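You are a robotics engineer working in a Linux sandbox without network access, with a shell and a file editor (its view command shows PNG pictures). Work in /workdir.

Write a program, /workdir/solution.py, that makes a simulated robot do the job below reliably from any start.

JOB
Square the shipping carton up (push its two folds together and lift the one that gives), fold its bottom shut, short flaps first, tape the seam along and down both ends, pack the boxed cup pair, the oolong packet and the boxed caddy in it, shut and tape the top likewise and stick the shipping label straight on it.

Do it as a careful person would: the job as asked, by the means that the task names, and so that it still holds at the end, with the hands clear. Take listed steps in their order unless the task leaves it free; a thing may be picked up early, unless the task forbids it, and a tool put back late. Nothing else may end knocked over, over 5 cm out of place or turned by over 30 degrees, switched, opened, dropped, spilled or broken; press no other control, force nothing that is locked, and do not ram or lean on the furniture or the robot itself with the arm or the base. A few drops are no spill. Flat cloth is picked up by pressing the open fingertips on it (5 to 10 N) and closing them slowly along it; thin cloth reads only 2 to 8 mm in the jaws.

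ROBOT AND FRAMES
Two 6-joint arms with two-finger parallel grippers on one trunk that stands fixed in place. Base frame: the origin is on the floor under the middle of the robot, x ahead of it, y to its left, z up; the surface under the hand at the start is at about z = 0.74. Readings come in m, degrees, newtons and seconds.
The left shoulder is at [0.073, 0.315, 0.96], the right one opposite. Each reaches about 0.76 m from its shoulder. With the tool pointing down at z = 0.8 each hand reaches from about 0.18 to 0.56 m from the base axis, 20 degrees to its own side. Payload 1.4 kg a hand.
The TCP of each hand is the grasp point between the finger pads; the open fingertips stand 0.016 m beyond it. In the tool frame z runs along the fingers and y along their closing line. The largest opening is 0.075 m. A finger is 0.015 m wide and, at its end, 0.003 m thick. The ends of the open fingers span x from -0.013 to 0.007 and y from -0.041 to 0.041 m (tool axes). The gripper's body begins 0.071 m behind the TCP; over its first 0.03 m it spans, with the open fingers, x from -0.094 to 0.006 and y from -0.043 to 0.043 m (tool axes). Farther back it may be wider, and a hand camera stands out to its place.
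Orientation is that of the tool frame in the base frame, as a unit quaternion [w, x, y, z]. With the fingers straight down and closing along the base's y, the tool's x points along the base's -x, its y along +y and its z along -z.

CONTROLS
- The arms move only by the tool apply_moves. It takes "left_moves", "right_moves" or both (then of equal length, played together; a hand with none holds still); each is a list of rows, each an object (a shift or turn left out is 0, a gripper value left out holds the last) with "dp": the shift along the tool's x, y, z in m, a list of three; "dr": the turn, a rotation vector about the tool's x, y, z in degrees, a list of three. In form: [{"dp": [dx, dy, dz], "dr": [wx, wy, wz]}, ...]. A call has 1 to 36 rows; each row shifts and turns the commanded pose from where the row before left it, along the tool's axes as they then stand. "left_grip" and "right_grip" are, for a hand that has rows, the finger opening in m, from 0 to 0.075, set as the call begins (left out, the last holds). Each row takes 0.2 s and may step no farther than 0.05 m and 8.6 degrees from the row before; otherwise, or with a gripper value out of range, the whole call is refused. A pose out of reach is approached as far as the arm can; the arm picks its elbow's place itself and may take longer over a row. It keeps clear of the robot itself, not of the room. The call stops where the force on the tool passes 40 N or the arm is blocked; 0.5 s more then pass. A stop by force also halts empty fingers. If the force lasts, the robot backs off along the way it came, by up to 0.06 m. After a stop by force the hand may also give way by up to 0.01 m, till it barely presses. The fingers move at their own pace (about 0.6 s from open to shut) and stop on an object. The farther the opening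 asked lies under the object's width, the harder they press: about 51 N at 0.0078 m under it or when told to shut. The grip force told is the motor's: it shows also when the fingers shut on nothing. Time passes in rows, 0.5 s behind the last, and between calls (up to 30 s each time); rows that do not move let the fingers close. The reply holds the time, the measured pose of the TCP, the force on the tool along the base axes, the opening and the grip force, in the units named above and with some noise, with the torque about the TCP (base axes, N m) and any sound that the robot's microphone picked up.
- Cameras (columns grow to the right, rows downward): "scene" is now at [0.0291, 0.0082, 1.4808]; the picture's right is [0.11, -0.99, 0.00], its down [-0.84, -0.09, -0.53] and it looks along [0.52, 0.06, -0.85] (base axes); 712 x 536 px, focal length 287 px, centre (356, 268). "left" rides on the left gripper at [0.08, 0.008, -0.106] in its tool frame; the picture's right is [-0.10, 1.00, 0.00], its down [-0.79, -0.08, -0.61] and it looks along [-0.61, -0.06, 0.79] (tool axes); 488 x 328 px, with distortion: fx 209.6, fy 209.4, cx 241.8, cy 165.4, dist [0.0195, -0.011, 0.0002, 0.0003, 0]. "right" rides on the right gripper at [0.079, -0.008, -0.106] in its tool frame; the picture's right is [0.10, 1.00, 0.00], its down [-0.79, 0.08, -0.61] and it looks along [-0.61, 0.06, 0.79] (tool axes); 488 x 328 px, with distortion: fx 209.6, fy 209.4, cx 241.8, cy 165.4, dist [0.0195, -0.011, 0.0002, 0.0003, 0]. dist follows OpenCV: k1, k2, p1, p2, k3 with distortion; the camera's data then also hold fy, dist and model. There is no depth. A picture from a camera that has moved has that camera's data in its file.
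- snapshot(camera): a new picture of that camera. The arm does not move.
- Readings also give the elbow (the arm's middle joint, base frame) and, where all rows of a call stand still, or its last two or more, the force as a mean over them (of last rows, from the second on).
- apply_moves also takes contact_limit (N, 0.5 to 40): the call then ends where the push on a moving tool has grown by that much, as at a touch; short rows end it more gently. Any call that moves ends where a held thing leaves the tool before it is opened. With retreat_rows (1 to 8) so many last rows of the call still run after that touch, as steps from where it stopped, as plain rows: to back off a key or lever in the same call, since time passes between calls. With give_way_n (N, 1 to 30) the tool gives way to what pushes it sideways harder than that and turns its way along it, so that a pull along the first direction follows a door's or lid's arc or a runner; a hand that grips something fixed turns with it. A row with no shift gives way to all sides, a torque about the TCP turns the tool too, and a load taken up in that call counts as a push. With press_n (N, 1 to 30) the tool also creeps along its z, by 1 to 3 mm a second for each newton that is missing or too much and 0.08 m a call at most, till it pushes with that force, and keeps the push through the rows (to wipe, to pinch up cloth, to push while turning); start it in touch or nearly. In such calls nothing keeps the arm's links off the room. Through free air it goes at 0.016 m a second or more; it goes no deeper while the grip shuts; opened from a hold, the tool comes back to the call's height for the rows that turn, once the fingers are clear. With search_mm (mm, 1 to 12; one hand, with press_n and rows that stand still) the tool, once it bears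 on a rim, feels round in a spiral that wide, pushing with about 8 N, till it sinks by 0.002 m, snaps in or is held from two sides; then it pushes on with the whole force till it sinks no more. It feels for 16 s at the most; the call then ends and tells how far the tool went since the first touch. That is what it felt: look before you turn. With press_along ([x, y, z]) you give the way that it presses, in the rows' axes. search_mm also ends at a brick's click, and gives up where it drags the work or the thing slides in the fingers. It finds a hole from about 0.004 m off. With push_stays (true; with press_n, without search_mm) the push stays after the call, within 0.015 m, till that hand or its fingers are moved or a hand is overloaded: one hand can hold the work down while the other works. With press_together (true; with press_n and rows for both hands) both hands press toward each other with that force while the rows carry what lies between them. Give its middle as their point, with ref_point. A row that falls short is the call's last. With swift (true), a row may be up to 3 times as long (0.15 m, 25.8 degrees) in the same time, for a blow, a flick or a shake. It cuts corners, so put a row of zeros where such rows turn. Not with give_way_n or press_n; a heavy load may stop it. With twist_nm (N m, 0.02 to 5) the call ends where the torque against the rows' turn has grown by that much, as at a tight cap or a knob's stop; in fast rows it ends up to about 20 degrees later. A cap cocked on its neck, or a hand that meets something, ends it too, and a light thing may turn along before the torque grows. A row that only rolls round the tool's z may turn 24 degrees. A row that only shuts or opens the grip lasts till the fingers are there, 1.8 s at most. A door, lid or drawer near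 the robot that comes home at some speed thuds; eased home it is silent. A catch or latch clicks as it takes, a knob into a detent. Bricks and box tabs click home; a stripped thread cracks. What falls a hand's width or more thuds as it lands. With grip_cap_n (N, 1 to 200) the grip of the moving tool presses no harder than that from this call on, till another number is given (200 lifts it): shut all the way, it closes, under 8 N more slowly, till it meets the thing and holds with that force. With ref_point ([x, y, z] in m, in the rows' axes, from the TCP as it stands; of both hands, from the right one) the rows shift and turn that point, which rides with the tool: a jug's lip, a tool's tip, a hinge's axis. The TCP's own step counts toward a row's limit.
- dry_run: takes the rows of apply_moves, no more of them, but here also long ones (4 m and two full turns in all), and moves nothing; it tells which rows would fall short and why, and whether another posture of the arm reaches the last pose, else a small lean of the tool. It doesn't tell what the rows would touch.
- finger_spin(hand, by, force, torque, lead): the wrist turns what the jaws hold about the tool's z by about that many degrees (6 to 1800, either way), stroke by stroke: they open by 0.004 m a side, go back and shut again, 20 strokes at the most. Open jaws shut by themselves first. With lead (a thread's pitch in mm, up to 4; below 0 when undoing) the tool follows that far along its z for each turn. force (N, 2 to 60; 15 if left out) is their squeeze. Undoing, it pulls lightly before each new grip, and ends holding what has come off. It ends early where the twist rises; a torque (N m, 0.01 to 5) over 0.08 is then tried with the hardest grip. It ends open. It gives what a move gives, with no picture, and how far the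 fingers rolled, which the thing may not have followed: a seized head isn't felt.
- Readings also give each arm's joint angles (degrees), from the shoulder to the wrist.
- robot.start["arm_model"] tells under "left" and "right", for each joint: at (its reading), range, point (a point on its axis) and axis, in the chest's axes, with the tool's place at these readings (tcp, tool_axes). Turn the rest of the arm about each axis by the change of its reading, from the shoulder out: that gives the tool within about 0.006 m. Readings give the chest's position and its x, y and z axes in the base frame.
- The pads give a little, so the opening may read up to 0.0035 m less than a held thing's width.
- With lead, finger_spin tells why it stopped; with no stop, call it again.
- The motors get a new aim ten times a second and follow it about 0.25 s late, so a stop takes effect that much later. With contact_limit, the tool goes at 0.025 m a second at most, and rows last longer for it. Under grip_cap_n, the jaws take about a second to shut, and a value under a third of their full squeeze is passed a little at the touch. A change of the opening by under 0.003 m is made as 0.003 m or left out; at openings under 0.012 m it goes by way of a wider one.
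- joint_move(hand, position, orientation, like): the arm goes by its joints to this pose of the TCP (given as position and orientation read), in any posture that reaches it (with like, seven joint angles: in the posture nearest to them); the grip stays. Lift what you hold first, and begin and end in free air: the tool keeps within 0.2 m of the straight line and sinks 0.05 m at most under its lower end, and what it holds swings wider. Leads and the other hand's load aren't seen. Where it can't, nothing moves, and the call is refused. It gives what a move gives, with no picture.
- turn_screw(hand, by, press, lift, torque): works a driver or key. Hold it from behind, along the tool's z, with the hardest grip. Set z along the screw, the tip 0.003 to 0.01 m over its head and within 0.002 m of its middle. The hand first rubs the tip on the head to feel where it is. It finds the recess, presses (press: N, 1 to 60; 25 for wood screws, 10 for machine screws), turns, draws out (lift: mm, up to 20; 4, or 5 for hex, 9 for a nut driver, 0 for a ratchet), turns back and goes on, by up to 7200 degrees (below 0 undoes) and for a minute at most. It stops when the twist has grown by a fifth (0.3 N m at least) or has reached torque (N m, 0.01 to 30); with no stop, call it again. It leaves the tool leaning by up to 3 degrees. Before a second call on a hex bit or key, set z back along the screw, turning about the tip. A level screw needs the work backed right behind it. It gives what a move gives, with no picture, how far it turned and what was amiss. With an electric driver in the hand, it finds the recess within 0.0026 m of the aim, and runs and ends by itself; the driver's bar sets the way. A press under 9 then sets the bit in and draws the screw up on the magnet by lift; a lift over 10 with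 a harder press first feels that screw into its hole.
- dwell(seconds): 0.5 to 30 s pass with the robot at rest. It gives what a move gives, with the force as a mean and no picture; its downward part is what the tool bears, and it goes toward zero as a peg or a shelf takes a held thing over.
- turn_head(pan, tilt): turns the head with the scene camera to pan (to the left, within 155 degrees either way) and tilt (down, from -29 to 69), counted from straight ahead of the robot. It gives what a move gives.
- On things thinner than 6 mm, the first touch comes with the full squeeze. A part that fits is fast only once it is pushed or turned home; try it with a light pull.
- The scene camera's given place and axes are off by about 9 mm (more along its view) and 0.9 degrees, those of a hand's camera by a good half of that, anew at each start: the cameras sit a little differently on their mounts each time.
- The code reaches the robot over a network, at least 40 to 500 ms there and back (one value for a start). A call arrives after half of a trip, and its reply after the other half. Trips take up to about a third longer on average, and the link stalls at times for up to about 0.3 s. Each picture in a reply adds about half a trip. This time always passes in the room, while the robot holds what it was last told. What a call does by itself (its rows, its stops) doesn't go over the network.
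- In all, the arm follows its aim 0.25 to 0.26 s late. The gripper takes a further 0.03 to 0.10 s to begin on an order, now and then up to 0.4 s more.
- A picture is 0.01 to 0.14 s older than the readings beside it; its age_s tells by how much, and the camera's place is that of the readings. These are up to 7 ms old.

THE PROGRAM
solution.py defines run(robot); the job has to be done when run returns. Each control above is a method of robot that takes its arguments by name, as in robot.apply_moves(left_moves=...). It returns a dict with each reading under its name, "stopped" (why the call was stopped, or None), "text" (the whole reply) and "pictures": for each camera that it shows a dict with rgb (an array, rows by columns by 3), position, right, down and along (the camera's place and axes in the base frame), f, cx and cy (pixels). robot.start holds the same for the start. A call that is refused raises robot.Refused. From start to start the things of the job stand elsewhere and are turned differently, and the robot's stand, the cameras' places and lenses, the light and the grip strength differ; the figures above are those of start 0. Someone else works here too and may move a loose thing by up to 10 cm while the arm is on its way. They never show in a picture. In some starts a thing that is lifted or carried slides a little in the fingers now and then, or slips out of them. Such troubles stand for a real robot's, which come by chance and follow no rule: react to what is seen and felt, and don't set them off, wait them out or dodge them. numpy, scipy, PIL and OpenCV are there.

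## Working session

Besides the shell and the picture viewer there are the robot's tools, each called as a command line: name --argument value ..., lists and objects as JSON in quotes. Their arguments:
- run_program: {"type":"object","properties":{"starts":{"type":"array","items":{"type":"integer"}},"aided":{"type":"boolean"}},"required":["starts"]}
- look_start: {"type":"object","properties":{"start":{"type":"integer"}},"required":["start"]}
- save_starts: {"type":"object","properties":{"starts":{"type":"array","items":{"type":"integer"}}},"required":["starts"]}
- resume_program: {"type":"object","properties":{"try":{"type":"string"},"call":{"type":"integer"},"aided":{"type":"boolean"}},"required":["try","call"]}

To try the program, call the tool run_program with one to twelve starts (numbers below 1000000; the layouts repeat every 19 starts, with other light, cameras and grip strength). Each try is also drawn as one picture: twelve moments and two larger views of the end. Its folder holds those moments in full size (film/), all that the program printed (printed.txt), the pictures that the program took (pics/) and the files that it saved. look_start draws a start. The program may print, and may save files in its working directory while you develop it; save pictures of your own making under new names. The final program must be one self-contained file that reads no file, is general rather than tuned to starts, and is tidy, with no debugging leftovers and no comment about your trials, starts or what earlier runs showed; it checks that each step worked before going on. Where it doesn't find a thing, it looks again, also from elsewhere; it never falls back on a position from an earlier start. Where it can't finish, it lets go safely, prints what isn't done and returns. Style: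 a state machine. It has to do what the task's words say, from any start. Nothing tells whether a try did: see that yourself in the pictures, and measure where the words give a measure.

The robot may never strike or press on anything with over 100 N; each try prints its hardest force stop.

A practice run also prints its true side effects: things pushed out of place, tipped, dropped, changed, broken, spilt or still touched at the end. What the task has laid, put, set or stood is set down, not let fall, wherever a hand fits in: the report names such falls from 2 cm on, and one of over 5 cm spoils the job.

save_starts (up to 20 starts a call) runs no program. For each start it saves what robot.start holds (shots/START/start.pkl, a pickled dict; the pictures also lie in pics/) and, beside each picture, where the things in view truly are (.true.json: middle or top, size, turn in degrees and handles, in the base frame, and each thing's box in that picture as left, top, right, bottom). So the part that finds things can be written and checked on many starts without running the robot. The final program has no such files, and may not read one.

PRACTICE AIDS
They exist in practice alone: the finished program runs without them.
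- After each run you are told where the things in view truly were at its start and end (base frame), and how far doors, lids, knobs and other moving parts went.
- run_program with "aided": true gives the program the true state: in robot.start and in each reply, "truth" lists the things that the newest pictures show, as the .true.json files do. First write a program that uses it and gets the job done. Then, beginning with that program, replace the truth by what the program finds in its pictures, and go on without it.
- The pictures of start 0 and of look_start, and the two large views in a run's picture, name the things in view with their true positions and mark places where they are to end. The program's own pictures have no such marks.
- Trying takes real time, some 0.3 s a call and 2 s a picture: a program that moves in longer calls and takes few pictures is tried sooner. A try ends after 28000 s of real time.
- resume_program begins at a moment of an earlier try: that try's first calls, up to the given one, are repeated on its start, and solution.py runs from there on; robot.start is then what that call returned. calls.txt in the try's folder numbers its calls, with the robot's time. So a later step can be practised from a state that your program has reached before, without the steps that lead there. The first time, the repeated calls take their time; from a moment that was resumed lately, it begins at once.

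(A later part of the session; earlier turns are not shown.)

```bash
cd /workdir && cat src/p4_things.py src/p5_bench.py
```

```text
# ---------------------------------------------------------------- things and how they are found

# hue, its tolerance, and the saturations at which a pixel begins to count and counts fully
TINTS = {'card': (55, 30, .06, .24), 'tape': (58, 14, .4, .52), 'gun': (42, 26, .36, .54), 'red': (24, 18, .3, .5),
         'blue': (-110, 35, .12, .32), 'green': (160, 55, .06, .22), 'yellow': (78, 12, .2, .48)}
BLEED = .001                                   # a colour ends so far inside a thing's outline


def ramp(x, low, high):
    return np.clip((x - low) / (high - low), 0, 1)


def tinted(view, tint):
    """How much each pixel of a view has a colour, from 0 to 1."""
    if tint not in view.tints:
        r, g, b = colour = (view.rgb / view.white).transpose(2, 0, 1)
        value, warmth = colour.max(0), (r + g) / 2 - b
        saturation = np.hypot(r - g, warmth) / (value + .05)
        if tint in TINTS:
            hue, tolerance, low, high = TINTS[tint]
            off = abs(wrap(np.degrees(np.arctan2(warmth, r - g)) - hue))
            image = ramp(off, tolerance + 4, tolerance - 4) * ramp(saturation, low, high)
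        else:
            image = (ramp(value, .72, .45) * ramp(saturation, .4, .3) if tint == 'dark' else
                     ramp(value, .5, .85) * ramp(saturation, .2, .1))
        view.tints[tint] = image.astype(np.float32)
    return view.tints[tint]


OCTANTS = np.array(list(itertools.product((False, True), repeat=3)))


def cuboid(low, high):
    return np.where(OCTANTS, high, low)


def drum(x, y, radius, low, high):
    return vec(*[(x + radius * cos(a), y + radius * sin(a), z) for a in range(0, 360, 20) for z in (low, high)])


class Thing:
    """Convex solids of one colour, with a pose and perhaps some angles that give their shape."""

    def __init__(self, name, tint, pose, parts=(), shape=()):
        self.name, self.tint, self.pose, self.fixed_parts, self.shape = name, tint, pose, parts, vec(*shape)

    def parts(self):
        return self.fixed_parts

    def solids(self):
        return [self.pose[0] + part @ self.pose[1].T for part in self.parts()]

    def boxes(self):
        return [box(self.pose, part.min(0), part.max(0)) for part in self.parts()]

    def dots(self):
        """Points spread over it, as balls of no size."""
        grids = [middle + vec(*itertools.product(*[np.linspace(-h, h, 1 + math.ceil(h / .018)) if h > .003 else (0,)
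                                                   for h in half])) @ axes.T for middle, axes, half in self.boxes()]
        return np.pad(np.vstack(grids), ((0, 0), (0, 1)))

    def at(self, pose, shape=None):
        other = copy.copy(self)
        other.pose, other.shape = pose, self.shape if shape is None else vec(*shape)
        return other

    def varied(self, x):
        return self.at(nudged(self.pose, x), self.shape + x[6:])

    @property
    def yaw(self):
        return wrap(heading(self.pose[1][:, 1]) - 90)

    def on_table(self, shift, turn, *shape):
        """The spread (mm and degrees) of a thing that can only slide and turn on the table."""
        up = np.round(abs(self.pose[1][2]))
        return np.r_[shift * (1 - up), turn * up, shape, np.zeros(len(self.shape) - len(shape))]


def outline(view, solids, blocked):
    """Points on the visible outline: weights of the solids' corners, and outward directions in the picture."""
    points = np.vstack(solids)
    pixels, near = view.pixels(points).astype(np.float32), view.depth(points) < .03
    mixes, normals, first, unit_rows = [], [], 0, np.eye(len(points))
    for solid in solids:
        hull = first + cv2.convexHull(pixels[first:first + len(solid)], returnPoints=False)[:, 0]
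        first += len(solid)
        for i, j in zip(hull, np.roll(hull, -1)):
            along = pixels[j] - pixels[i]
            length = np.linalg.norm(along)
            if length > 2 and not near[i] and not near[j]:
                n = int(min(30, 1 + length / 4))
                t = (np.arange(n)[:, None] + .5) / n
                mixes.append((1 - t) * unit_rows[i] + t * unit_rows[j])
                normals += [(along[1] / length, -along[0] / length)] * n
    if not mixes:
        return np.zeros((0, len(points))), np.zeros((0, 2))
    mixes, normals = np.vstack(mixes), np.array(normals)
    at = view.pixels(mixes @ points)
    keep = ((at > 4) & (at < vec(*blocked.shape[::-1]) - 5)).all(1)
    keep &= view.sample((view.cover(solids) | blocked).astype(np.float32), at + 3 * normals) < .1
    keep &= view.sample(blocked.astype(np.float32), at - 3 * normals) < .1
    return mixes[keep], normals[keep]


def edges(view, tint, at, normals, reach, blocked):
    """How far along each normal the colour ends (pixels), and whether it does."""
    n = int(np.clip(reach.max(), 2, 40))
    offsets = np.arange(-n - 4, n + 5)
    lines = at[:, None] + offsets[:, None] * normals[:, None]
    level, gone = view.sample(tinted(view, tint), lines), view.sample(blocked.astype(np.float32), lines)
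    fall = ndimage.correlate1d(level, vec(.2, .4, .4, 0, -.4, -.4, -.2))
    fall[ndimage.maximum_filter1d(gone, 7) > .1] = 0
    worth = (fall * (1 - .4 * (offsets / np.maximum(reach, 2)[:, None]) ** 2))[:, 4:-4]
    rows, k = np.arange(len(at)), worth.argmax(1) + 4
    a, b, c = fall[rows, k - 1], fall[rows, k], fall[rows, k + 1]
    return offsets[k] + np.clip((a - c) / np.minimum(2 * (a - 2 * b + c), -1e-6), -.7, .7), worth.max(1) > .3


def fit(thing, views, spread, others=(), reach=.02):
    """Move a thing, within a spread, so that its outline meets the edges of its colour in the views.

    The result tells in .seen how many points of its outline are in view, and in .match what share of them fit.
    """
    free = np.flatnonzero(spread)
    basis, x = np.diag(spread)[free], np.zeros(len(free))
    hidden = [view.hidden | view.cover([s for other in others for s in other.solids()]) for view in views]
    for limit in np.geomspace(reach, .004, 7):
        now = thing.varied(x @ basis)
        solids = now.solids()
        points = np.vstack(solids)
        slopes = np.array([np.vstack(thing.varied((x + d) @ basis).solids()) - points for d in .01 * np.eye(len(x))])
        J, r, seen, met = [np.zeros((0, len(x)))], [np.zeros(0)], 0, 0
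        for view, blocked in zip(views, hidden):
            mixes, normals = outline(view, solids, blocked)
            if len(mixes) < 6:
                continue
            places = mixes @ points
            at, scale = view.pixels(places), view.focal[0] / view.depth(places)
            off, found = edges(view, thing.tint, at - BLEED * scale[:, None] * normals, normals, limit * scale, blocked)
            noise = (.5 + .001 * scale) * math.sqrt(1 + len(at) / 25)
            J.append((((view.pixels(places + mixes @ slopes) - at) * normals).sum(2).T / .01 / noise[:, None])[found])
            r.append(np.c_[off / noise, np.maximum(1, .4 * limit * scale) / noise][found].ravel())
            seen, met = seen + len(at), met + (found & (abs(off) < 1 + .002 * scale)).sum()
        J, (r, bound), step = np.vstack(J), np.concatenate(r).reshape(-1, 2).T, np.zeros(len(x))
        for _ in range(4):
            weighted = J.T / (1 + ((r - J @ step) / bound) ** 2)
            step = np.linalg.solve(weighted @ J + np.eye(len(x)), weighted @ r - x)
        x += step
    now = thing.varied(x @ basis)
    now.seen, now.match = seen, met / max(seen, 1)
    return now


def overlap(thing, view, others=()):
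    """What share of a thing's visible pixels have its colour, and what share of it is visible."""
    whole = view.cover(thing.solids())
    visible = whole & ~view.hidden & ~view.cover([s for other in others for s in other.solids()])
    return tinted(view, thing.tint)[visible].sum() / max(visible.sum(), 1), visible.sum() / max(whole.sum(), 1)


CELL, MAP_CORNER, MAP_SIZE = .005, vec(-.2, -1), (240, 400)
GRID = np.dstack(np.indices(MAP_SIZE)) * CELL + MAP_CORNER


def top_view(view, image, height=TABLE):
    """A picture as a map of the level plane at some height."""
    return view.sample(image.astype(np.float32), view.pixels(np.dstack([GRID, np.full(MAP_SIZE, height)])))


def patches(view, tint, height, least, others=()):
    """Patches of a colour within reach, as rectangles at a height: (middle, length, width, heading of the length)."""
    mask = (tinted(view, tint) > .5) & ~view.hidden & ~view.cover([s for other in others for s in other.solids()])
    labels, _ = ndimage.label(ndimage.binary_opening(ndimage.binary_fill_holes(ndimage.binary_closing(mask)), np.ones((3, 3))))
    for k, window in enumerate(ndimage.find_objects(labels), 1):
        pixels = np.argwhere(labels[window] == k)[:, ::-1] + (window[1].start, window[0].start)
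        points = view.at_height(pixels, height)
        if len(pixels) * (view.depth(points).mean() / view.focal[0]) ** 2 > least:
            middle, (a, b), angle = cv2.minAreaRect(points[:, :2].astype(np.float32))
            if math.hypot(*middle) < 1:
                yield vec(*middle, height), max(a, b), min(a, b), angle if a > b else angle + 90


class Carton(Thing):
    """Four walls around the z axis, whose bottom flaps are at +z.

    Its shape: the angle between the walls, then how far each flap is bent in, at the bottom and at the top,
    in the order left, right (short ones), +x, -x (long ones).
    """
    U, V, WALL, FLAP, BOARD = .1, .07, .048, .072, .0035

    def __init__(self, pose):
        super().__init__('carton', 'card', pose, shape=[2] + [0] * 8)

    def panels(self):
        """The frames of the walls and then the flaps (x outward, y along the hinge, z from it), and their half widths."""
        side = vec(sin(self.shape[0]), -cos(self.shape[0]), 0)
        walls = []
        for middle, along, half in (((0, self.U, 0), -side, self.V), ((0, -self.U, 0), side, self.V),
                                    (self.V * side, (0, 1, 0), self.U), (-self.V * side, (0, -1, 0), self.U)):
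            R = Rz(heading(along) - 90)
            walls.append(((middle + R[:, 0] * self.BOARD / 2, R), half))
        return walls + [(on(F, (vec(0, 0, end * (self.WALL - self.BOARD * (half == self.V))), Rx(90 - 90 * end) @ Ry(-bend))),
                         half - .0015) for end, bends in zip((1, -1), self.shape[1:].reshape(2, 4))
                        for (F, half), bend in zip(walls, bends)]

    def extents(self):
        t = self.BOARD / 2
        return [(F, (-t, -half, -self.WALL * (k < 4)), (t, half, self.WALL if k < 4 else self.FLAP))
                for k, (F, half) in enumerate(self.panels())]

    def parts(self):
        plates = [F[0] + cuboid(low, high) @ F[1].T for F, low, high in self.extents()]
        return [np.vstack(plates[:4])] + plates[4:]

    def boxes(self):
        return [box(on(self.pose, F), low, high) for F, low, high in self.extents()]

    @property
    def flat(self):
        return self.shape[0] < 25


def find_carton(view, others):
    guesses = [Carton((middle, Rz(wrap(angle + 90, 180)) @ Ry(-90)))
               for middle, _, _, angle in patches(view, 'card', TABLE + .006, .04, others)]
    return best_of(guesses, view, others)


def best_of(guesses, view, others, need=.55):
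    """The guess that fits a view best, or None."""
    found = [fit(guess, [view], guess.on_table(20, 15), others) for guess in guesses]
    scores = [thing.match * (thing.seen > 12) * min(1, overlap(thing, view, others)[0] / .6) for thing in found]
    return found[np.argmax(scores)] if max(scores, default=0) > need else None


GOODS = {'boxed cup pair': ('blue', (.104, .054, .038)), 'oolong packet': ('green', (.088, .05, .034)),
         'boxed caddy': ('yellow', (.054, .054, .04))}


def find_good(name, view, others):
    tint, size = GOODS[name]
    size = vec(*size)
    guesses = [Thing(name, tint, frame(*middle[:2], angle + turn, TABLE + size[2] / 2), [cuboid(-size / 2, size / 2)])
               for middle, length, _, angle in patches(view, tint, TABLE + size[2] / 2, .3 * size[0] * size[1], others)
               if length < 2 * size[0] + .02 for turn in (0, -30, 30)]
    return best_of(guesses, view, others)


class Gun(Thing):
    """The tape gun.  Its frame is at the roller, with x away from the handle and z along the roller."""
    HEIGHT = .029
    ROLL, HANDLE = drum(-.104, .0595, .053, -.0255, .0255), cuboid((-.294, .023, -.0155), (-.165, .043, .0155))

    def __init__(self, pose):
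        super().__init__('tape gun', 'gun', pose, [self.ROLL, self.HANDLE])

    def boxes(self):
        roll = [box(on(self.pose, frame(-.104, .0595, a)), (-.046, -.027, -.026), (.046, .027, .026)) for a in (0, 60, 120)]
        return roll + [super().boxes()[1], box(self.pose, (-.165, -.008, -.029), (.012, .03, .026))]


def find_gun(view, others):
    guesses = []
    for roll, across, _, _ in patches(view, 'red', TABLE + 2 * Gun.HEIGHT, .002, others):
        for handle, length, _, _ in patches(view, 'red', TABLE + .04, .001, others):
            if across < .1 and .06 < length < .16 and .08 < np.linalg.norm(roll - handle) < .18:
                R = Rz(heading(roll - handle) - heading(Gun.ROLL.mean(0) - Gun.HANDLE.mean(0)))
                guesses.append(Gun((vec(*(roll - R @ Gun.ROLL.mean(0))[:2], TABLE + Gun.HEIGHT), R)))
    return best_of(guesses, view, others)


# The feeder's frame is at the middle of the label that it offers, with x away from the label's free end.
LABEL_HEIGHT = .075
FEEDER, LABEL = cuboid((-.017, -.06, -LABEL_HEIGHT), (.092, .06, 0)), cuboid((-.05, -.031, 0), (.05, .031, .0003))


def find_feeder(view, others):
    """Looks for a white label on a dark top."""
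    dark = top_view(view, tinted(view, 'dark') * ~view.hidden, TABLE + LABEL_HEIGHT)
    white = top_view(view, tinted(view, 'white') * ~view.hidden, TABLE + LABEL_HEIGHT)
    best = -1, None
    for yaw in range(-60, 61, 10):
        x, y = np.tensordot(Rz(yaw)[:2, :2].T, np.mgrid[-22:23, -22:23] * CELL, 1)
        label = (abs(x) < .045) & (abs(y) < .027)
        top = (x > -.02) & (x < .088) & (abs(y) < .056) & ((x > .055) | (abs(y) > .035))
        score = np.minimum(cv2.filter2D(dark, -1, top / top.sum()), cv2.filter2D(white, -1, label / label.sum()) + .15)
        if score.max() > best[0]:
            place = MAP_CORNER + CELL * vec(*np.unravel_index(score.argmax(), score.shape))
            best = score.max(), frame(*place, yaw, TABLE + LABEL_HEIGHT)
    return best_of([Thing('label feeder', 'dark', best[1], [FEEDER])], view, others, .3) if best[0] > .75 else None


def label_on(feeder):
    return Thing('label', 'white', feeder.pose, [LABEL])


def find_near(thing, view, others):
    """Looks for a thing of known shape that may have been moved along the table."""
    worth = (2 * tinted(view, thing.tint) - 1) * ~view.hidden * ~view.cover([s for other in others for s in other.solids()])
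    solids, shifts = [s - thing.pose[0] for s in thing.solids()], np.arange(-.125, .13, .025)
    moves = [(thing.pose[0] + (x, y, 0), Rz(turn)) for x in shifts for y in shifts for turn in (-40, -20, 0, 20, 40)]
    moves.sort(key=lambda m: -worth[view.cover([m[0] + s @ m[1].T for s in solids])].sum())
    return best_of([thing.at((p, R @ thing.pose[1])) for p, R in moves[:3]], view, others, .45)

# ---------------------------------------------------------------- the map of the bench

CLUTTER_TOP = TABLE + .075


def cells(points):
    return tuple(np.clip(np.round((points[..., :2] - MAP_CORNER) / CELL).astype(int), 0, np.subtract(MAP_SIZE, 1)).T)


def boards(points):
    """Boxes round the upright boards (the leaflets) among points."""
    points = points[(points[:, 2] > CLUTTER_TOP + .015) & (points[:, 2] < 1.1)]
    _, groups = connected_components(np.linalg.norm(points[:, None, :2] - points[:, :2], axis=2) < .07)
    for group in (points[groups == k] for k in np.flatnonzero(np.bincount(groups) >= 10)):
        for limit in (.03, .012, .006):
            middle = group.mean(0)
            normal = np.linalg.svd(group - middle, full_matrices=False)[2][2]
            group = group[abs((group - middle) @ normal) <= max(limit, np.median(abs((group - middle) @ normal)))]
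        normal *= np.sign(normal[:2] @ middle[:2])
        R = Rz(heading(normal)) @ Ry(-math.degrees(math.asin(normal[2])))
        if R[2, 2] > .8:
            along, up = (group - middle) @ R[:, 1], (vec(TABLE, 1.04) - middle[2]) / R[2, 2]
            yield box((middle, R), (-.003, along.min() - .025, up[0]), (.05, along.max() + .025, up[1]))


class Bench:
    """The table, what stands fast on it, and the things of the job."""

    def __init__(self, eyes, views, points):
        self.things, scene = {}, views[0]
        for name in ('tape gun', *GOODS, 'carton', 'label feeder'):
            found = (self.search(name, view) for view in views)
            self.things[name] = next(filter(None, found), None)
            if self.things[name] is None:
                raise Setback(f'the {name} is nowhere to be seen')
        F = self.levelling(views)
        eyes.reframe(F, views)
        for name, thing in self.things.items():
            self.things[name] = fit(thing, views, thing.on_table(20, 15), self.others(name), .015)
        wall = box(self.things['label feeder'].pose, (.11, -2, -1), (.3, 2, 1))
        self.fixed = [wall, *boards(F[0] + points @ F[1].T)]
        self.find_table(scene)
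        self.find_clutter(scene)

    def others(self, *names):
        """The things that may hide the named ones."""
        return [thing for name, thing in self.things.items()
                if thing and name not in names and not (name == 'carton' and thing.flat)]

    def search(self, name, view):
        others = self.others(name)
        if name in GOODS:
            return find_good(name, view, others)
        return {'carton': find_carton, 'tape gun': find_gun, 'label feeder': find_feeder}[name](view, others)

    def levelling(self, views):
        """The change of frame that puts the things' feet on a level table."""
        rows, errors = [], []
        for name, thing in self.things.items():
            found = fit(thing, views, np.r_[20, 20, 20, thing.on_table(0, 15)[3:]], self.others(name))
            x, y, z = np.vstack(found.solids()).mean(0)
            weight = found.match * (.3 if name == 'label feeder' else 1)
            rows.append(weight * vec(1, y, .45 - x))
            errors.append(weight * (thing.pose[0][2] - found.pose[0][2]))
        rows = np.array(rows)
        lift, *turn = np.linalg.solve(rows.T @ rows + np.diag((.002, .002, .002)), rows.T @ errors)
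        R, pivot = rotmat(np.degrees((*turn, 0))), vec(.45, 0, TABLE)
        return pivot + (0, 0, lift) - R @ pivot, R

    def find_table(self, scene):
        """How far inside the table's edge each cell of the map lies, up to the feeder."""
        place, R = self.things['label feeder'].pose
        white = (top_view(scene, tinted(scene, 'white') * ~scene.hidden) > .5) & ((GRID - place[:2]) @ R[:2, 0] < 0)
        labels, _ = ndimage.label(ndimage.binary_opening(white, iterations=2))
        large = np.bincount(labels[labels > 0]) > .15 * (labels > 0).sum()
        hull = cv2.convexHull(np.argwhere(large[labels])[:, ::-1].astype(np.int32))
        table = cv2.fillConvexPoly(np.zeros(MAP_SIZE, np.uint8), hull, 1)
        self.inside = (ndimage.distance_transform_edt(table) - ndimage.distance_transform_edt(1 - table)) * CELL

    def find_clutter(self, scene):
        """How far each cell of the map lies from things that are no part of the job."""
        grey = (scene.rgb / scene.white).mean(2).astype(np.float32)
        rough = cv2.morphologyEx(cv2.GaussianBlur(grey, (0, 0), .8), cv2.MORPH_GRADIENT, np.ones((3, 3))) > .13
        known = scene.cover([corners(b) for b in self.room().boxes[1:] + [PLATE]])
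        strange = (rough | (tinted(scene, 'white') < .6) | scene.hidden) & ~ndimage.binary_dilation(known, iterations=6)
        wood = top_view(scene, (grey > .5) & (tinted(scene, 'card') > .5)) > .5
        clutter = (top_view(scene, strange) > .5) & ((self.inside > .015) | wood)
        clutter = ndimage.binary_opening(ndimage.binary_closing(clutter, iterations=2), iterations=1)
        labels, _ = ndimage.label(clutter)
        clutter &= np.bincount(labels.ravel())[labels] * CELL ** 2 > .0008
        clutter |= (self.inside < 0) & (abs(GRID[..., 1]) > .5)
        self.free = ndimage.distance_transform_edt(~clutter) * CELL

    def clutter_distance(self, points):
        return np.hypot(self.free[cells(points)], np.maximum(points[:, 2] - CLUTTER_TOP, 0))

    def room(self, *without):
        """All obstacles but the table, without some things."""
        things = [thing for name, thing in self.things.items() if thing and name not in without]
        return Room(self.fixed + [b for thing in things for b in thing.boxes()], self.clutter_distance)
```

```bash
cd /workdir && cat lib1.py; echo -------; cat lib2.py
```

```text
HANDS=('left','right')
_LOG=open('log.txt','w')
def log(*a): print(*a,file=_LOG,flush=True)
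TIP=A([-.003,0,.016])
def tip(p,R,t=TIP): return (A(p,float)-R@t,R)
KP=A([80,80,80,10,10,10.])
class Bot:
    def __init__(s,robot):
        s.r=robot; s.last=robot.start; s.truth={}; s.note(robot.start); s.quiet=False
        s.cmd={}; s.aim={}; s.lead={}; s.trim={}; s.band={}; s.push={}; s.at={h:TIP for h in HANDS}
        for h in HANDS:
            s.sync(h); s.trim[h]=np.zeros(6); s.band[h]=A([.35,1.3,.95,.9,.85,.85])
        s.v={}
        if globals().get('SAVED'):
            import base64
            s.__dict__.update(pickle.loads(base64.b64decode(SAVED)))
    def mark(s,name):
        pickle.dump({k:v for k,v in s.__dict__.items() if k not in('r','last')},open('mark_%s.pkl'%name,'wb'))
        open('marks.txt','a').write('%s %.3f\n'%(name,s.last['time'])); log('MARK',name,s.last['time'])
    def sync(s,h):
        s.cmd[h]=s.pose(h); s.aim[h]=s.pose(h); s.lead[h]=np.zeros(6); s.push[h]=np.zeros(3)
    def note(s,r):
        s.last={**s.last,**r}
        for l in r['text'].split('\n'):
            if not l.startswith(('time','left_','right_','chest','head pan','left joints allow','right joints allow','pictures','taken','stops so')) and l.strip(): log('  >>',l)
        for t in r.get('truth',[]) or []: s.truth[t['name']]=t
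        return r
    def pose(s,h):
        return A(s.last[h+'_position']),q2R(s.last[h+'_orientation'])
    def force(s,h): return A(s.last[h+'_ft_force'])
    def q(s,h): return np.delete(s.last[h+'_joint angles'],2)
    def interp(s,a,b,n):
        v=rvec(a[1].T@b[1])
        return [(a[0]+(b[0]-a[0])*k/n,a[1]@rmat(v*k/n)) for k in range(1,n+1)]
    def nsteps(s,a,b,step,turn):
        return max(1,int(math.ceil(max(np.linalg.norm(b[0]-a[0])/step,np.linalg.norm(rvec(a[1].T@b[1]))/turn))))
    def play(s,paths,grip=None,push={},hold=0,**kw):
        out={h:[] for h in paths}; prev={h:s.cmd[h] for h in paths}; qs={h:ik(h,*s.aim[h])[0] for h in paths}; moved={}
        N=len(next(iter(paths.values())))
        for k in range(N):
            nx={}
            for h,path in paths.items():
                q,m=ik(h,*path[k]); dq=q-qs[h]; qs[h]=q
                if m<-1.5: raise RuntimeError('IK %s %d %s %s %.1f'%(h,k,path[k][0],q,m))
                s.lead[h]+=(np.sign(dq)-s.lead[h])*np.minimum(1,np.abs(dq)/.12)
                F=s.push[h]+(A(push.get(h,s.push[h]))-s.push[h])*min(1,(k+1)/max(1,N-hold)); ff=0
                if F.any():
                    J=jac(h,q); J[:3]*=180/np.pi; ff=np.degrees(J.T@np.r_[F,np.cross(path[k][1]@s.at[h],F)]/KP)
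                nx[h]=fk(h,np.clip(q+ff+s.lead[h]*s.band[h]+s.trim[h],LIM[:,0]+.5,LIM[:,1]-.5))
            n=max(s.nsteps(prev[h],nx[h],.049,8.5) for h in paths)
            for h in paths: out[h]+=s.interp(prev[h],nx[h],n); prev[h]=nx[h]
        for h in paths: s.aim[h]=paths[h][-1]; s.push[h]=A(push.get(h,s.push[h]),float)
        s.cut=False; s.slip=False; n=len(next(iter(out.values())))
        if not kw:
            for h in HANDS: out.setdefault(h,[s.cmd[h]]*n)
        while n:
            size=int(math.ceil(n/math.ceil(n/36))); args=dict(kw)
            for h,path in out.items():
                rows=[]; p0,R0=s.cmd[h]
                for p,R in path[:size]:
                    rows.append({'dp':[float(x) for x in R0.T@(p-p0)],'dr':[float(x) for x in rvec(R0.T@R)]}); p0,R0=p,R
                args[h+'_moves']=rows; s.cmd[h]=(p0,R0)
                if grip and h in grip: args[h+'_grip']=grip[h]
            r=s.note(s.r.apply_moves(**args))
            if r['stopped'] and 'held thing' in r['stopped']:
                s.slip=True; k=min(size,int(re.search(r'stopped in row (\d+)',r['text']).group(1)))-1
                m=max(s.nsteps(s.pose(h),out[h][k],.02,5) for h in out)
                for h in out: s.cmd[h]=s.pose(h); out[h]=s.interp(s.cmd[h],out[h][k],m)+out[h][k+1:]
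            elif r['stopped'] or 'out of reach' in r['text']:
                for h in out: s.sync(h)
                s.cut=True
                break
            else: out={h:out[h][size:] for h in out}
            n=len(next(iter(out.values())))
        return r
    def go(s,step=.03,turn=6,grip=None,hold=1,kw={},learn=False,push={},rows=1,joints=False,**way):
        way={h:(w if isinstance(w,list) else [w]) for h,w in way.items()}
        cur={h:s.aim[h] for h in way}; paths={h:[] for h in way}
        for k in range(max(len(w) for w in way.values())):
            tg={}
            for h,w in way.items():
                p,R=w[min(k,len(w)-1)]
                tg[h]=(cur[h][0] if p is None else A(p,float),cur[h][1] if R is None else R)
            n=max(rows,*[s.nsteps(cur[h],tg[h],step,turn) for h in way])
            qq={h:(ik(h,*cur[h])[0],ik(h,*tg[h])[0]) for h in way}
            if joints: n=max(n,*[int(np.abs(b-a).max()/turn)+1 for a,b in qq.values()])
            for h in way:
                seg=s.interp(cur[h],tg[h],n); cur[h]=tg[h]; a,b=qq[h]
                paths[h]+=[(p,fk(h,a+(b-a)*(i+1)/n)[1]) for i,(p,R) in enumerate(seg)] if joints else seg
        for h in way: paths[h]+=[cur[h]]*hold
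        r=s.play(paths,grip,push,hold,**kw)
        for h in way:
            if not s.quiet: s.show(h)
            if learn and not s.cut: s.learn(h)
        return r
    def learn(s,h,gain=.5):
        e=np.clip(ik(h,*s.aim[h])[0]-ik(h,*s.pose(h))[0],-3,3)
        s.trim[h]+=gain*e*np.abs(s.lead[h])
    def settle(s,*hs):
        for h in hs:
            e=ik(h,*s.aim[h])[0]-ik(h,*s.pose(h))[0]
            big=np.abs(e)>A([.15,.35,.2,.3,.3,.3])
            same=e*s.lead[h]>0
            s.trim[h]+=np.where(big,np.where(same,1,.5)*e,0); s.lead[h]=np.where(big,np.sign(e),s.lead[h])
        s.go(**{h:(None,None) for h in hs})
    def show(s,h):
        p,R=s.pose(h); c=s.aim[h]
        log('t%.1f'%s.last['time'],h[0],p,'e',np.round((p-c[0])*1000).astype(int),np.round(rvec(R@c[1].T),1),'F',s.force(h),'w',s.last[h+'_width'])
    def rel(s,h,d): return (s.aim[h][0]+d,None)
    def snap(s,cam,name=None):
        r=s.note(s.r.snapshot(camera=cam)); pic=r['pictures'][cam]
        if name:
            cv2.imwrite(name+'.png',pic['rgb'][:,:,::-1]); pickle.dump(r,open(name+'.pkl','wb'))
        return pic
    def dump(s,key='carton'):
        for n,t in s.truth.items():
            if key in n: log('   ',n,{k:v for k,v in t.items() if k not in('name','box','moves','shut_open')})
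    def carton(s,name=None,cams=('scene',)):
        s.truth={}
        for c in cams: s.snap(c,name and name+'_'+c[0])
        t=s.truth; o=''
        if 'shipping carton' in t: c=t['shipping carton']; o+='front c %s yaw %s tilt %s |'%(c['centre'],c['yaw'],c['tilt'])
        if 'shipping carton inside' in t: c=t['shipping carton inside']; o+='in %s %s |'%(c['top'],c['yaw'])
        for n in sorted(t):
            if n.startswith('shipping carton ') and 'now' in t[n]: o+=' %s=%d'%(''.join(w[0] for w in n.split()[2:]),t[n]['now'])
        log('   CARTON',name,o)
-------
def square(b,zl=.7425,zr=.750):
    RL=Rx(-42)@DOWN; RR=Rx(42)@DOWN
    b.carton(); c=b.truth['shipping carton']; X,Y,_=c['centre']; Z=Rz(c['yaw']+90); C=A([X,Y,0])
    L=tip(C+Z@[0,.112,.77],Z@RL); Rr=tip(C+Z@[0,-.252,.77],Z@RR)
    b.go(left=[([X,Y+.13,.9],RL),L],right=[([X,Y-.24,.9],RR),Rr],grip={'left':0,'right':0})
    b.quiet=True
    b.settle('left','right')
    b.go(step=.005,left=b.rel('left',[0,0,zl-.77]),right=b.rel('right',[0,0,zr-.77]))
    b.settle('left','right')
    b.quiet=False
    b.go(step=.005,left=b.rel('left',Z@[0,-.01,0]),right=b.rel('right',Z@[0,.01,0]))
    b.go(rows=3,left=(None,None),right=(None,None),push={'left':Z@[0,-6,0],'right':Z@[0,6,0]})
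    b.go(step=.005,right=b.rel('right',[0,0,.015]))
    for F in (14,22):
        b.go(rows=4,left=(None,None),right=(None,None),push={'left':Z@[0,-F,-.05*F],'right':Z@[0,F,0]}); b.carton()
        if b.cut or b.truth['shipping carton left wall']['now']>5: break
    return C,Z
def roll_poses(c,half,phi,Z=np.eye(3),s=72,t=35):
    return {h:tip(A(c)+Z@[0,sg*half,0],Z@Ry(-t)@Rx(-sg*s)@DOWN@Rz(-sg*phi)) for h,sg in SIDE.items()}
def multi(ps): return {h:[p[h] for p in ps] for h in HANDS}
def side_R(h,s,t=0,Z=np.eye(3)):
    sg=SIDE[h]; return Z@Ry(-t)@Rx(-sg*s)@Rz(-sg*90)@DOWN
def true_box(b):
    b.carton(); t=b.truth['shipping carton']; w=b.truth.get('shipping carton left wall') or b.truth.get('shipping carton right wall')
    c=b.truth['shipping carton inside']; sk=(w['now']-90) if w else 0
    return A([*c['top'][:2],0]),c['yaw']+90,sk
def short_at(C,Z,h,a,r=.06,s=45,t=0,off=.003):
    sg=SIDE[h]; a=math.radians(a)
    return tip(C+Z@[0,sg*(.102-r*math.sin(a)+off*math.cos(a)),r*math.cos(a)+off*math.sin(a)],side_R(h,s,t,Z))
def long_at(C,Z,h,a,r=.055,y=.035,s=50,off=.006):
    sg=SIDE[h]; a=math.radians(a)
    return tip(C+Z@[-sg*(.072-r*math.sin(a)+off*math.cos(a)),sg*y,.004+r*math.cos(a)+off*math.sin(a)*.5],side_R(h,s,0,Z))
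def gun_frame(b):
    g=b.truth['red tape gun']; R=Rz(g['yaw']); return A(g['centre'])+R@[.1415,-.0505,0],R
def on(F,p,R): return F[0]+F[1]@A(p,float),F[1]@R
NAT=(A([-.228,.0335,-.006]),Ry(-15)@DOWN)
MIR=(A([-.197,.0335,-.006]),Ry(-10)@Rz(180)@DOWN)
def up(P,d): return (P[0]+[0,0,d],P[1])
def pick(b,h,P,w=.05):
    b.go(joints=True,grip={h:w},**{h:up(P,.1)}); b.go(**{h:up(P,.055)}); b.settle(h)
    b.go(step=.012,**{h:P}); b.settle(h); b.go(hold=4,grip={h:0},**{h:(None,None)})
def get_gun(b):
    b.snap('scene'); b.snap('right'); F=gun_frame(b)
    pick(b,'right',on(F,*NAT)); b.dump('gun')
    R=Rz(-55); F2=(A([F[0][0]-.22,-.22,F[0][2]])-R@[NAT[0][0],NAT[0][1],0],R)
    b.go(step=.01,right=up(on(F,*NAT),.03),push={'right':[0,0,4.5]})
    b.go(step=.015,right=up(on(F2,*NAT),.03))
    b.go(step=.008,right=on(F2,*NAT),push={'right':[0,0,0]})
    b.go(hold=3,right=(None,None),grip={'right':.05}); b.go(right=up(on(F2,*NAT),.1))
    b.snap('scene'); b.snap('right'); b.dump('gun'); F2=F2 if 'MOCK' in globals() else gun_frame(b)
    pick(b,'right',on(F2,*MIR))
    b.go(step=.01,right=up(on(F2,*MIR),.03),push={'right':[0,0,4.5]})
    b.go(right=up(on(F2,*MIR),.15))
UPR=A([[0,0,-1],[0,-1,0],[-1,0,0.]])
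def gun_at(p,lean=0,Z=np.eye(3)): return on((A(p,float),Z@Rx(-lean)@UPR),*MIR)
def end_R(h,rho,dl=18,fw=8):
    """tool pointing in along the seam, dl down, fw forward; camera down, rolled rho toward the robot"""
    sg=SIDE[h]; z=Rz(sg*fw)@Rx(sg*dl)@A([0,-sg,0.]); c=A([-math.sin(math.radians(rho)),0,-math.cos(math.radians(rho))])
    x=unit(c-z*(c@z)); return np.column_stack([x,np.cross(z,x),z])
def q_at(C,Z,h,p,rho,w,back=.03,**k):
    """the lower finger's straight edge, 'back' behind its tip, at p=(v,|u|,height)"""
    R=end_R(h,rho,**k); n=-np.sign(R[2,1])
    return tip(C+Z@[p[0],SIDE[h]*p[1],p[2]],Z@R,A([.006,n*(w/2+.003+.2*back),.016-back]))
def flap_at(C,Z,h,side,a,u,s,t=0,r=.057,off=.006,phi=0):
    """closed tips on the long flap on 'side' (+1 far) bent by a"""
    sg=SIDE[h]; a=math.radians(a)
    return tip(C+Z@[side*(.072-r*math.sin(a)+off*math.cos(a)),u,.004+r*math.cos(a)+off*math.sin(a)*.5],Z@Ry(-t)@Rx(-sg*s)@Rz(-sg*phi)@DOWN)
def box_now(b,z):
    b.carton(cams=('scene',)); t=b.truth['shipping carton']; yaw=(t['yaw']+180)%180-90; Z=Rz(yaw)
    w=b.truth.get('shipping carton left wall') or b.truth.get('shipping carton right wall'); sk=(w['now']-90) if w else 0
    sg=1 if abs(t['yaw']+90)<60 else -1
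    return A([*t['centre'][:2],z])+Z@[.0715,0,0],Z
def end_at(C,Z,h,side,a,u,rho,dl,fw,r=.057,off=.006):
    a=math.radians(a)
    return tip(C+Z@[side*(.072-r*math.sin(a)+off*math.cos(a)),SIDE[h]*u,.004+r*math.cos(a)+off*math.sin(a)*.5],Z@end_R(h,rho,dl,fw),A([.004,0,.016]))
def fold(b,C,Z,h,side,pose,a,end):
    o='left' if h=='right' else 'right'; b.quiet=True
    b.go(step=.008,**{h:pose(a)}); P0=b.pose(o)[0]; F=6; aim=a
    for k in range(14):
        aim=max(aim,min(a+14,end+6)); t=math.radians(a+8); n=A([-side*math.cos(t),0,-math.sin(t)])*F
        b.go(step=.006,rows=2,push={h:Z@n,o:Z@[-n[0]*1.1,0,-14]},**{h:pose(aim),o:(None,None)})
        p=b.pose(h)[0]; aa=np.arange(-10,100,2.); slide=(b.pose(o)[0]-P0)*[1,1,0]
        d=A([np.linalg.norm(((p-slide*.5-pose(x)[0])@Z)[[0,2]]) for x in aa]); new=aa[d.argmin()]
        b.carton(); log('      fold aim %d est %d off %.3f F %.1f'%(aim,new,d.min(),F),b.force(h),slide)
        if new>=end or b.cut: break
        F=np.clip(F+np.clip((aim-new-3)*.25,-1.5,2),4,15); a=new
    b.quiet=False
def close_flaps(b,z,s='left',o='right'):
    C,Z=box_now(b,z); sg=SIDE[s]
    S=lambda p,rho,w,back=.04: q_at(C,Z,s,p,rho,w,back,fw=5,dl=20)
    H=lambda p,back=.04: q_at(C,Z,o,(p[0]+.052,p[1],p[2]),20,0,back,fw=5,dl=20)
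    Q=lambda p,rho,w,back=.04: {o:H(p,back),s:S(p,rho,w,back)}
    both=lambda F: {h:Z@[F[0],SIDE[h]*F[1],F[2]] for h in HANDS}
    V=-.022
    b.quiet=True
    b.go(joints=True,grip={o:0,s:.075},**multi([{h:b.rel(h,[0,SIDE[h]*.02,.02]) for h in HANDS},Q((V,.135,.058),10,.075,0)])); b.settle(*HANDS)
    b.quiet=False
    b.go(step=.01,**multi([Q((V,.1,.058),10,.075,0),Q((V,.075,.054),10,.075,0),Q((V,.055,.037),10,.075,0)]),push=both((0,-2,-1))); b.carton('b')
    b.go(step=.01,**multi([Q((V,.052,.012),10,.075,0),Q((V,.1,.0),15,.075)]),push=both((0,0,-8))); b.carton('c')
    b.mark('p'); b.quiet=True
    for rho,w in((30,.067),(45,.05),(58,.034),(66,.024)):
        b.go(rows=3,grip={s:w},**{s:S((V,.1,.0),rho,w)})
    b.quiet=False
    b.r.dwell(seconds=4); b.carton('d'); b.mark('a')
    b.go(rows=3,grip={s:.07},push={s:[0,0,0],o:[0,0,-12]},**{s:S((V-.005,.1,.003),35,.07),o:(None,None)})
    b.go(step=.012,**{s:[S((V-.005,.12,.02),30,.07),S((V-.005,.165,.04),30,.07)]}); b.carton('h')
    C,Z=box_now(b,z)
    N=lambda a,**k: flap_at(C,Z,s,-1,a,-sg*.01,25,35,r=.056,off=.004,**k)
    b.go(joints=True,grip={s:0},**{s:[b.rel(s,[-.05,0,.03]),N(5)]}); b.settle(s); b.mark('b')
    fold(b,C,Z,s,-1,N,25,76)
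    b.go(step=.012,push={o:[0,0,0]},**{o:[b.rel(o,[.005,-sg*.01,.03]),b.rel(o,[.01,-sg*.07,.07])]}); b.carton('k')
    b.go(step=.01,push={s:[0,0,-12]},**{s:N(91)}); b.carton('l'); b.mark('c')
    C,Z=box_now(b,z)
    F=lambda a,u=.06: end_at(C,Z,o,1,a,u,40,25,10,r=.06,off=np.interp(a,[0,50],[.014,.006]))
    b.go(joints=True,**{o:[F(-15,.13),F(-15)]}); b.settle(o); b.carton('m')
    fold(b,C,Z,o,1,F,0,86)
    b.r.dwell(seconds=8); b.mark('d')
    b.go(step=.012,push=both((0,0,0)),**{o:[F(a) for a in(70,45,30)],s:[N(a) for a in(70,45,30)]}); b.carton('o')
    b.go(**{h:b.rel(h,[0,SIDE[h]*.12,.04]) for h in HANDS}); b.carton('p'); b.mark('e')
def bridge(b,C,Z,u=.055,F=15):
    B=lambda z,s=38: tip(C+Z@[0,u,z],Rz(8)@side_R('left',s,12,Z) if 0 else side_R('left',s,12,Z))
    b.go(joints=True,grip={'left':.07},left=B(.075)); b.settle('left')
    b.go(step=.008,left=B(.032),push={'left':[0,0,-3]}); b.carton()
    b.go(step=.006,left=B(.018),grip={'left':.05},push={'left':[0,0,-9]}); b.carton()
    b.go(step=.006,left=B(.006),grip={'left':.035},push={'left':[0,0,-F]}); b.carton('bridge')
def gun_true(truth,C,Z):
    g=truth.get('red tape gun')
    if not g: return None
    c=(A(g['centre'])-C)@Z; h=(A(g['handles'][0])-C)@Z; d=c-h
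    lean=math.degrees(math.atan2(-d[1],-d[2])-math.atan2(.017,.0935))
    Rg=Rx(-lean)@UPR; r=c+Rg@[.1415,-.0505,0]+[d[0]*1.5,0,0]
    return np.round(r*1000),round(lean,1),g['tilt']
def tool_R(az,tilt,roll=0): return Rz(az)@Ry(-tilt)@DOWN@Rz(roll)
def yaw_of(Z): return math.degrees(math.atan2(Z[1,0],Z[0,0]))
def box_now(b,z):
    b.carton(cams=('scene',)); t=b.truth['shipping carton inside']; yaw=(t['yaw']+130)%180-40
    return A([*t['top'][:2],z]),Rz(yaw)
def forks(C,psi,dg,out=0,lift=0,tilt=66):
    P={}
    for h,sg in SIDE.items():
        inward=psi+90-45*dg
        az=max(-102,inward-180+9*dg) if h=='left' else min(98,inward+7*dg)
        p=C+Rz(psi)@[sg*dg*.0735,sg*.1035,-.04+lift]+Rz(psi)@unit([dg,1,0])*sg*(out+.003)
        P[h]=easy(h,lambda a,t:(p,tool_R(az+a,tilt+t)),(3,1.5))
    return P
def turn_to(b,z,C2,psi2,dg=1,F=4):
    C,Z=box_now(b,z); psi=yaw_of(Z); C2=A([*C2,z])
    f=lambda psi,F: {h:Rz(psi)@unit([dg*.0735,.1035,0])*-sg*F for h,sg in SIDE.items()}
    b.quiet=True
    b.go(joints=True,grip={h:.036 for h in HANDS},**multi([forks(C,psi,dg,.03,.06),forks(C,psi,dg,.03)])); b.settle(*HANDS)
    b.go(step=.008,**forks(C,psi,dg)); b.quiet=False; b.go(rows=3,push=f(psi,F),**forks(C,psi,dg)); b.carton('t0')
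    n=int(abs(psi2-psi)/15)+1
    for k in range(1,n+1):
        a=psi+(psi2-psi)*k/n; b.go(step=.012,hold=int(k==n),push=f(a,F),**forks(C+(C2-C)*k/n,a,dg))
    b.carton('t1'); b.quiet=True
    b.go(rows=2,push=f(0,0),**forks(C2,psi2,dg)); b.go(step=.015,**multi([forks(C2,psi2,dg,.03),forks(C2,psi2,dg,.03,.12)])); b.carton('t2')
    if 'MOCK' in globals(): b.v['mockbox']=C2[:2],psi2
def bridge(b,C,Z,u=.055,F=15):
    B=lambda z,s=38: tip(C+Z@[0,u,z],Z@tool_R(-90,s))
    b.go(joints=True,grip={'left':.07},left=B(.075)); b.settle('left')
    b.go(step=.008,left=B(.032),push={'left':[0,0,-3]})
    b.go(step=.006,left=B(.018),grip={'left':.05},push={'left':[0,0,-9]})
    b.go(step=.006,left=B(.006),grip={'left':.035},push={'left':[0,0,-F]}); b.carton('bridge')
def easy(h,pose,unit_,n=8,need=6):
    """the pose nearest to pose(0,0) that the arm reaches well"""
    best=None
    for i,j in sorted(((i,j) for i in range(-n,n+1) for j in range(-n,n+1)),key=lambda k:k[0]**2+k[1]**2):
        P=pose(i*unit_[0],j*unit_[1]); m=ik(h,*P)[1]
        if m>=need: return P
        if best is None or m>best[0]: best=m,P
    return best[1]
def put_gun(b,F2,F):
    b.go(joints=True,right=up(on(F2,*MIR),.15)); b.go(right=up(on(F2,*MIR),.04)); b.settle('right')
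    b.go(step=.008,right=on(F2,*MIR),push={'right':[0,0,0]})
    b.go(hold=3,right=(None,None),grip={'right':.05}); b.go(right=up(on(F2,*MIR),.1))
    b.snap('scene'); b.snap('right'); b.dump('gun'); F2=F2 if 'MOCK' in globals() else gun_frame(b)
    pick(b,'right',on(F2,*NAT))
    b.go(step=.01,right=up(on(F2,*NAT),.03),push={'right':[0,0,4.5]})
    b.go(step=.015,right=up(on(F,*NAT),.03))
    b.go(step=.008,right=on(F,*NAT),push={'right':[0,0,0]})
    b.go(hold=3,right=(None,None),grip={'right':.05}); b.go(right=up(on(F,*NAT),.1)); b.snap('scene'); b.snap('right'); b.dump('gun')
def clamp_pose(c,half,phi,gam,h,Z=np.eye(3)):
    """open fingertips on a side wall; phi 90: camera below, 0: camera toward the robot; gam: tool pitched toward its camera side"""
    sg=SIDE[h]
    R=Z@Ry(90-phi)@tool_R(-sg*90,90)@Ry(gam)
    return tip(A(c)+Z@[0,sg*half,0],R,A([-.003-.006*np.clip(gam/20,-1,1),0,.016]))
def roll_at(c,half,phi,Z=np.eye(3)):
    k=min(1,abs(phi)/80)**2
    return roll_poses(c,half,phi,Z,s=72-(20 if phi<0 else 15)*k,t=35-25*k)
def roll_over(b,C2,F=8):
    C,Z=box_now(b,.835); f=lambda F: {h:Z@[0,-sg*F,0] for h,sg in SIDE.items()}
    b.quiet=True
    b.go(joints=True,grip={h:0 for h in HANDS},**multi([roll_at(C+[0,0,.08],.14,-90,Z),roll_at(C,.125,-90,Z)])); b.settle(*HANDS); b.carton('r0')
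    b.go(step=.008,**roll_at(C,.1035,-90,Z)); b.quiet=False; b.go(rows=3,push=f(F),**roll_at(C,.1035,-90,Z))
    c=A([*C2,.9]); b.go(step=.012,**roll_at(c,.1035,-90)); b.carton('r1'); b.dump('inside')
    for a in(-90,-30,30):
        b.go(turn=6,**multi([roll_at(c,.1035,a+k) for k in(15,30,45,60)])); b.carton('r%d'%(a+60)); log(b.truth.get('shipping carton'))
    c[2]=.812; b.go(step=.01,**roll_at(c,.1035,90)); b.carton('r4')
    b.go(rows=3,push=f(0),**roll_at(c,.1035,90)); b.go(step=.01,**multi([roll_at(c,.13,90),roll_at(c+[0,0,.1],.15,90)])); b.carton('r5')
def box_now(b,z):
    if 'MOCK' in globals() and 'mockbox' in b.v: return A([*b.v['mockbox'][0],z]),Rz(b.v['mockbox'][1])
    b.carton(cams=('scene',)); T=b.truth; n='shipping carton '
    ax=[t['axis'] for k,t in T.items() if k.startswith((n+'front',n+'back')) and 'flap' in k]
    yaw=(math.degrees(math.atan2(ax[0][1],ax[0][0]))-90+70)%180-70 if ax else (T[n[:-1]]['yaw']+90+70)%180-70
    Z=Rz(yaw); pts=[A(t['pivot']) for k,t in T.items() if k.startswith(n) and 'flap' in k]
    names=[k for k in T if k.startswith(n) and 'flap' in k]; mid=np.mean(pts,0); est=[]
    for k,p in zip(names,pts):
        d=A([.0715,0,0]) if 'front' in k or 'back' in k else A([0,.1017,0]); d=Z@d
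        est.append(p-d*np.sign((p-mid)@d))
    return A([*np.median(est,0)[:2],z]),Z
def close_flaps(b,z,s='left',o='right'):
    for h in HANDS: b.trim[h]*=0
    C,Z=box_now(b,z); sg=SIDE[s]
    S=lambda p,rho,w,back=.04: q_at(C,Z,s,p,rho,w,back,fw=5,dl=20)
    H=lambda p,back=.04,dv=.004: q_at(C,Z,o,(p[0]+dv,p[1],p[2]),15,0,back,fw=5,dl=20)
    Q=lambda p,rho,w,back=.04: {o:H(p,back),s:S(p,rho,w,back)}
    both=lambda F: {h:Z@[F[0],SIDE[h]*F[1],F[2]] for h in HANDS}
    V=-.022
    b.quiet=True
    b.go(joints=True,grip={o:0,s:.075},**multi([Q((V,.15,.11),10,.075,0),Q((V,.13,.058),10,.075,0)])); b.settle(*HANDS)
    b.quiet=False
    b.go(step=.01,**multi([Q((V,.1,.058),10,.075,0),Q((V,.075,.054),10,.075,0),Q((V,.055,.037),10,.075,0)]),push=both((0,-2,-1))); b.carton('b')
    b.go(step=.01,**multi([Q((V,.052,.012),10,.075,0),Q((V,.1,.0),15,.075)]),push=both((0,0,-8))); b.carton('c')
    b.go(step=.012,push={o:[0,0,0]},**{o:[H((V,.06,.035),0),H((V,.075,.055),0,.03),H((V,.07,.052),0,.056)]}); b.carton('c1')
    b.go(step=.012,push={o:[0,0,-8]},**{o:[H((V,.055,.03),0,.056),H((V,.1,0),.04,.056)]}); b.carton('c2')
    b.mark('p'); b.quiet=True
    for rho,w in((30,.067),(45,.05),(58,.034),(66,.024)):
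        b.go(rows=3,grip={s:w},**{s:S((V,.1,.0),rho,w)})
    b.quiet=False
    b.r.dwell(seconds=4); b.carton('d'); b.mark('a')
    b.go(rows=3,grip={s:.07},push={s:[0,0,0],o:[0,0,-12]},**{s:S((V-.005,.1,.003),35,.07),o:(None,None)})
    b.go(step=.012,**{s:[S((V-.005,.12,.02),30,.07),S((V-.005,.165,.045),30,.07)]}); b.carton('h')
    C,Z=box_now(b,z)
    N=lambda a,**k: flap_at(C,Z,s,-1,a,-sg*.01,25,35,r=.056,off=.004,**k)
    b.go(joints=True,grip={s:0},**{s:[b.rel(s,[-.05,0,.04]),N(5)]}); b.settle(s); b.mark('b')
    fold(b,C,Z,s,-1,N,25,76)
    b.go(step=.012,push={o:[0,0,0]},**{o:[b.rel(o,[.005,-sg*.01,.03]),b.rel(o,[.01,-sg*.07,.07])]}); b.carton('k')
    b.go(step=.01,push={s:[0,0,-12]},**{s:N(91)}); b.carton('l'); b.mark('c')
    C,Z=box_now(b,z)
    F=lambda a,u=.06: end_at(C,Z,o,1,a,u,40,25,10,r=.06,off=np.interp(a,[0,50],[.014,.006]))
    b.go(joints=True,**{o:[F(-15,.13),F(-15)]}); b.settle(o); b.carton('m')
    fold(b,C,Z,o,1,F,0,86)
    b.r.dwell(seconds=8); b.mark('d')
    b.go(step=.012,push=both((0,0,0)),**{o:[F(a) for a in(70,45,30)],s:[N(a) for a in(70,45,30)]}); b.carton('o')
    b.go(**{h:b.rel(h,[0,SIDE[h]*.12,.04]) for h in HANDS}); b.carton('p'); b.mark('e')
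def tape(b,C,Z,dv=-.017,W=4.):
    b.at['right']=MIR[1].T@(-MIR[0])
    G=lambda u,z,lean=0: gun_at(C+Z@[dv,u,z],lean,Z)
    def pf(Fu,Fz): return {'right':Z@[0,Fu,W-Fz]}
    def tr(n,*a):
        T=b.truth; b.truth={}; b.snap('scene',n+'_s'); p,R=b.pose('right'); r=(p+R@b.at['right']-C)@Z
        t=b.truth.get('shipping carton',{}); log('    ',n,'read',np.round(r*1000),'true',gun_true(b.truth,C,Z),np.round(b.force('right')@Z,1),t.get('centre'),t.get('yaw')); b.truth={**T,**b.truth}
    b.quiet=True
    b.go(step=.006,right=G(-.1145,-.055,0)); b.go(rows=3,hold=2,right=(None,None),push=pf(5,0)); tr('a')
    b.go(step=.006,right=G(-.1145,-.018,0),push=pf(4.5,0)); tr('b')
    b.go(step=.005,right=G(-.1145,.003,0),push=pf(2.5,0)); tr('c')
    b.go(step=.005,right=[G(-.11,.016,0),G(-.09,.022,0)],push=pf(0,0)); tr('d')
    b.go(rows=3,right=G(-.088,.0175,0),push=pf(0,7)); tr('e')
    b.go(step=.008,right=G(-.015,.0175,5),push=pf(0,8)); tr('f'); b.mark('f')
    H=lambda z: tip(C+Z@[.054,.0,z],Z@tool_R(-143,55))
    b.go(step=.01,left=b.rel('left',Z@[0,.02,.025]),push={'left':[0,0,0]})
    b.go(joints=True,grip={'left':0},left=[(b.aim['left'][0]+Z@[.05,0,0],H(0)[1]),H(.03)]); b.settle('left')
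    b.go(step=.008,left=H(.006)); b.go(rows=3,left=H(.006),push={'left':[0,0,-13]}); tr('g')
    b.go(step=.008,right=G(.08,.0175,42),push=pf(0,7)); tr('h')
    b.go(step=.005,right=G(.105,.0175,48),push=pf(0,3)); tr('i')
    b.go(step=.005,right=[G(.12,.014,50),G(.128,-.002,52)],push=pf(0,0)); tr('j')
    b.go(rows=3,right=G(.1145,-.008,54),push=pf(-4,0)); tr('k')
    b.go(step=.006,right=G(.1145,-.058,54),push=pf(-4.5,0)); tr('l'); b.mark('l')
    for l in(45,37,30,24):
        r=b.go(turn=3,right=G(.1145,-.058,l),push=pf(-3,0)); tr('m%d'%l)
        if 'snap' in r['text']: break
    b.go(step=.01,right=[G(.15,-.05,l),G(.16,.05,20)],push=pf(0,0)); tr('n')
    b.go(step=.01,left=H(.05),push={'left':[0,0,0]})
    b.go(right=[G(.15,.08,10),gun_at([.36,-.28,C[2]+.087],0,Rz(30))])
    b.go(joints=True,left=([.33,.25,1.0],DOWN)); tr('o'); b.at['right']=TIP
def clamp(C,psi,out=0,lift=0,s=22):
    Z=Rz(psi); P={}
    for h,sg in SIDE.items():
        t=np.interp(-sg*psi,[-60,0,60],[0,20,38])
        P[h]=easy(h,lambda i,j:tip(C+Z@[0,sg*(.1045+out),-.025+lift],Z@Ry(-t-i)@Rx(-sg*(s+j))@DOWN),(3,1))
    return P
def carry(b,z,C2,psi2,F=7):
    C,Z=box_now(b,z); psi=yaw_of(Z); C2=A([*C2,z])
    f=lambda psi,F: {h:Rz(psi)@[0,-sg*F,0] for h,sg in SIDE.items()}
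    b.quiet=True
    b.go(joints=True,grip={h:0 for h in HANDS},**multi([clamp(C,psi,.02,.08),clamp(C,psi,.02)])); b.settle(*HANDS)
    b.go(step=.008,**clamp(C,psi)); b.quiet=False; b.go(rows=3,push=f(psi,F),**clamp(C,psi)); b.carton('t0')
    n=int(abs(psi2-psi)/15)+1
    for k in range(1,n+1):
        a=psi+(psi2-psi)*k/n; b.go(step=.012,hold=int(k==n),push=f(a,F),**clamp(C+(C2-C)*k/n,a))
    b.carton('t1'); b.quiet=True
    b.go(rows=2,push=f(0,0),**clamp(C2,psi2)); b.go(step=.015,**multi([clamp(C2,psi2,.02),clamp(C2,psi2,.03,.1)])); b.carton('t2')
    if 'MOCK' in globals(): b.v['mockbox']=C2[:2],psi2
def flat_R(az,pitch,side=1):
    """fingers closing up and down, pointing toward az; side 1: camera on the left"""
    return Rz(az)@Ry(pitch)@A([[0,0,1.],[side,0,0],[0,side,0]])
```

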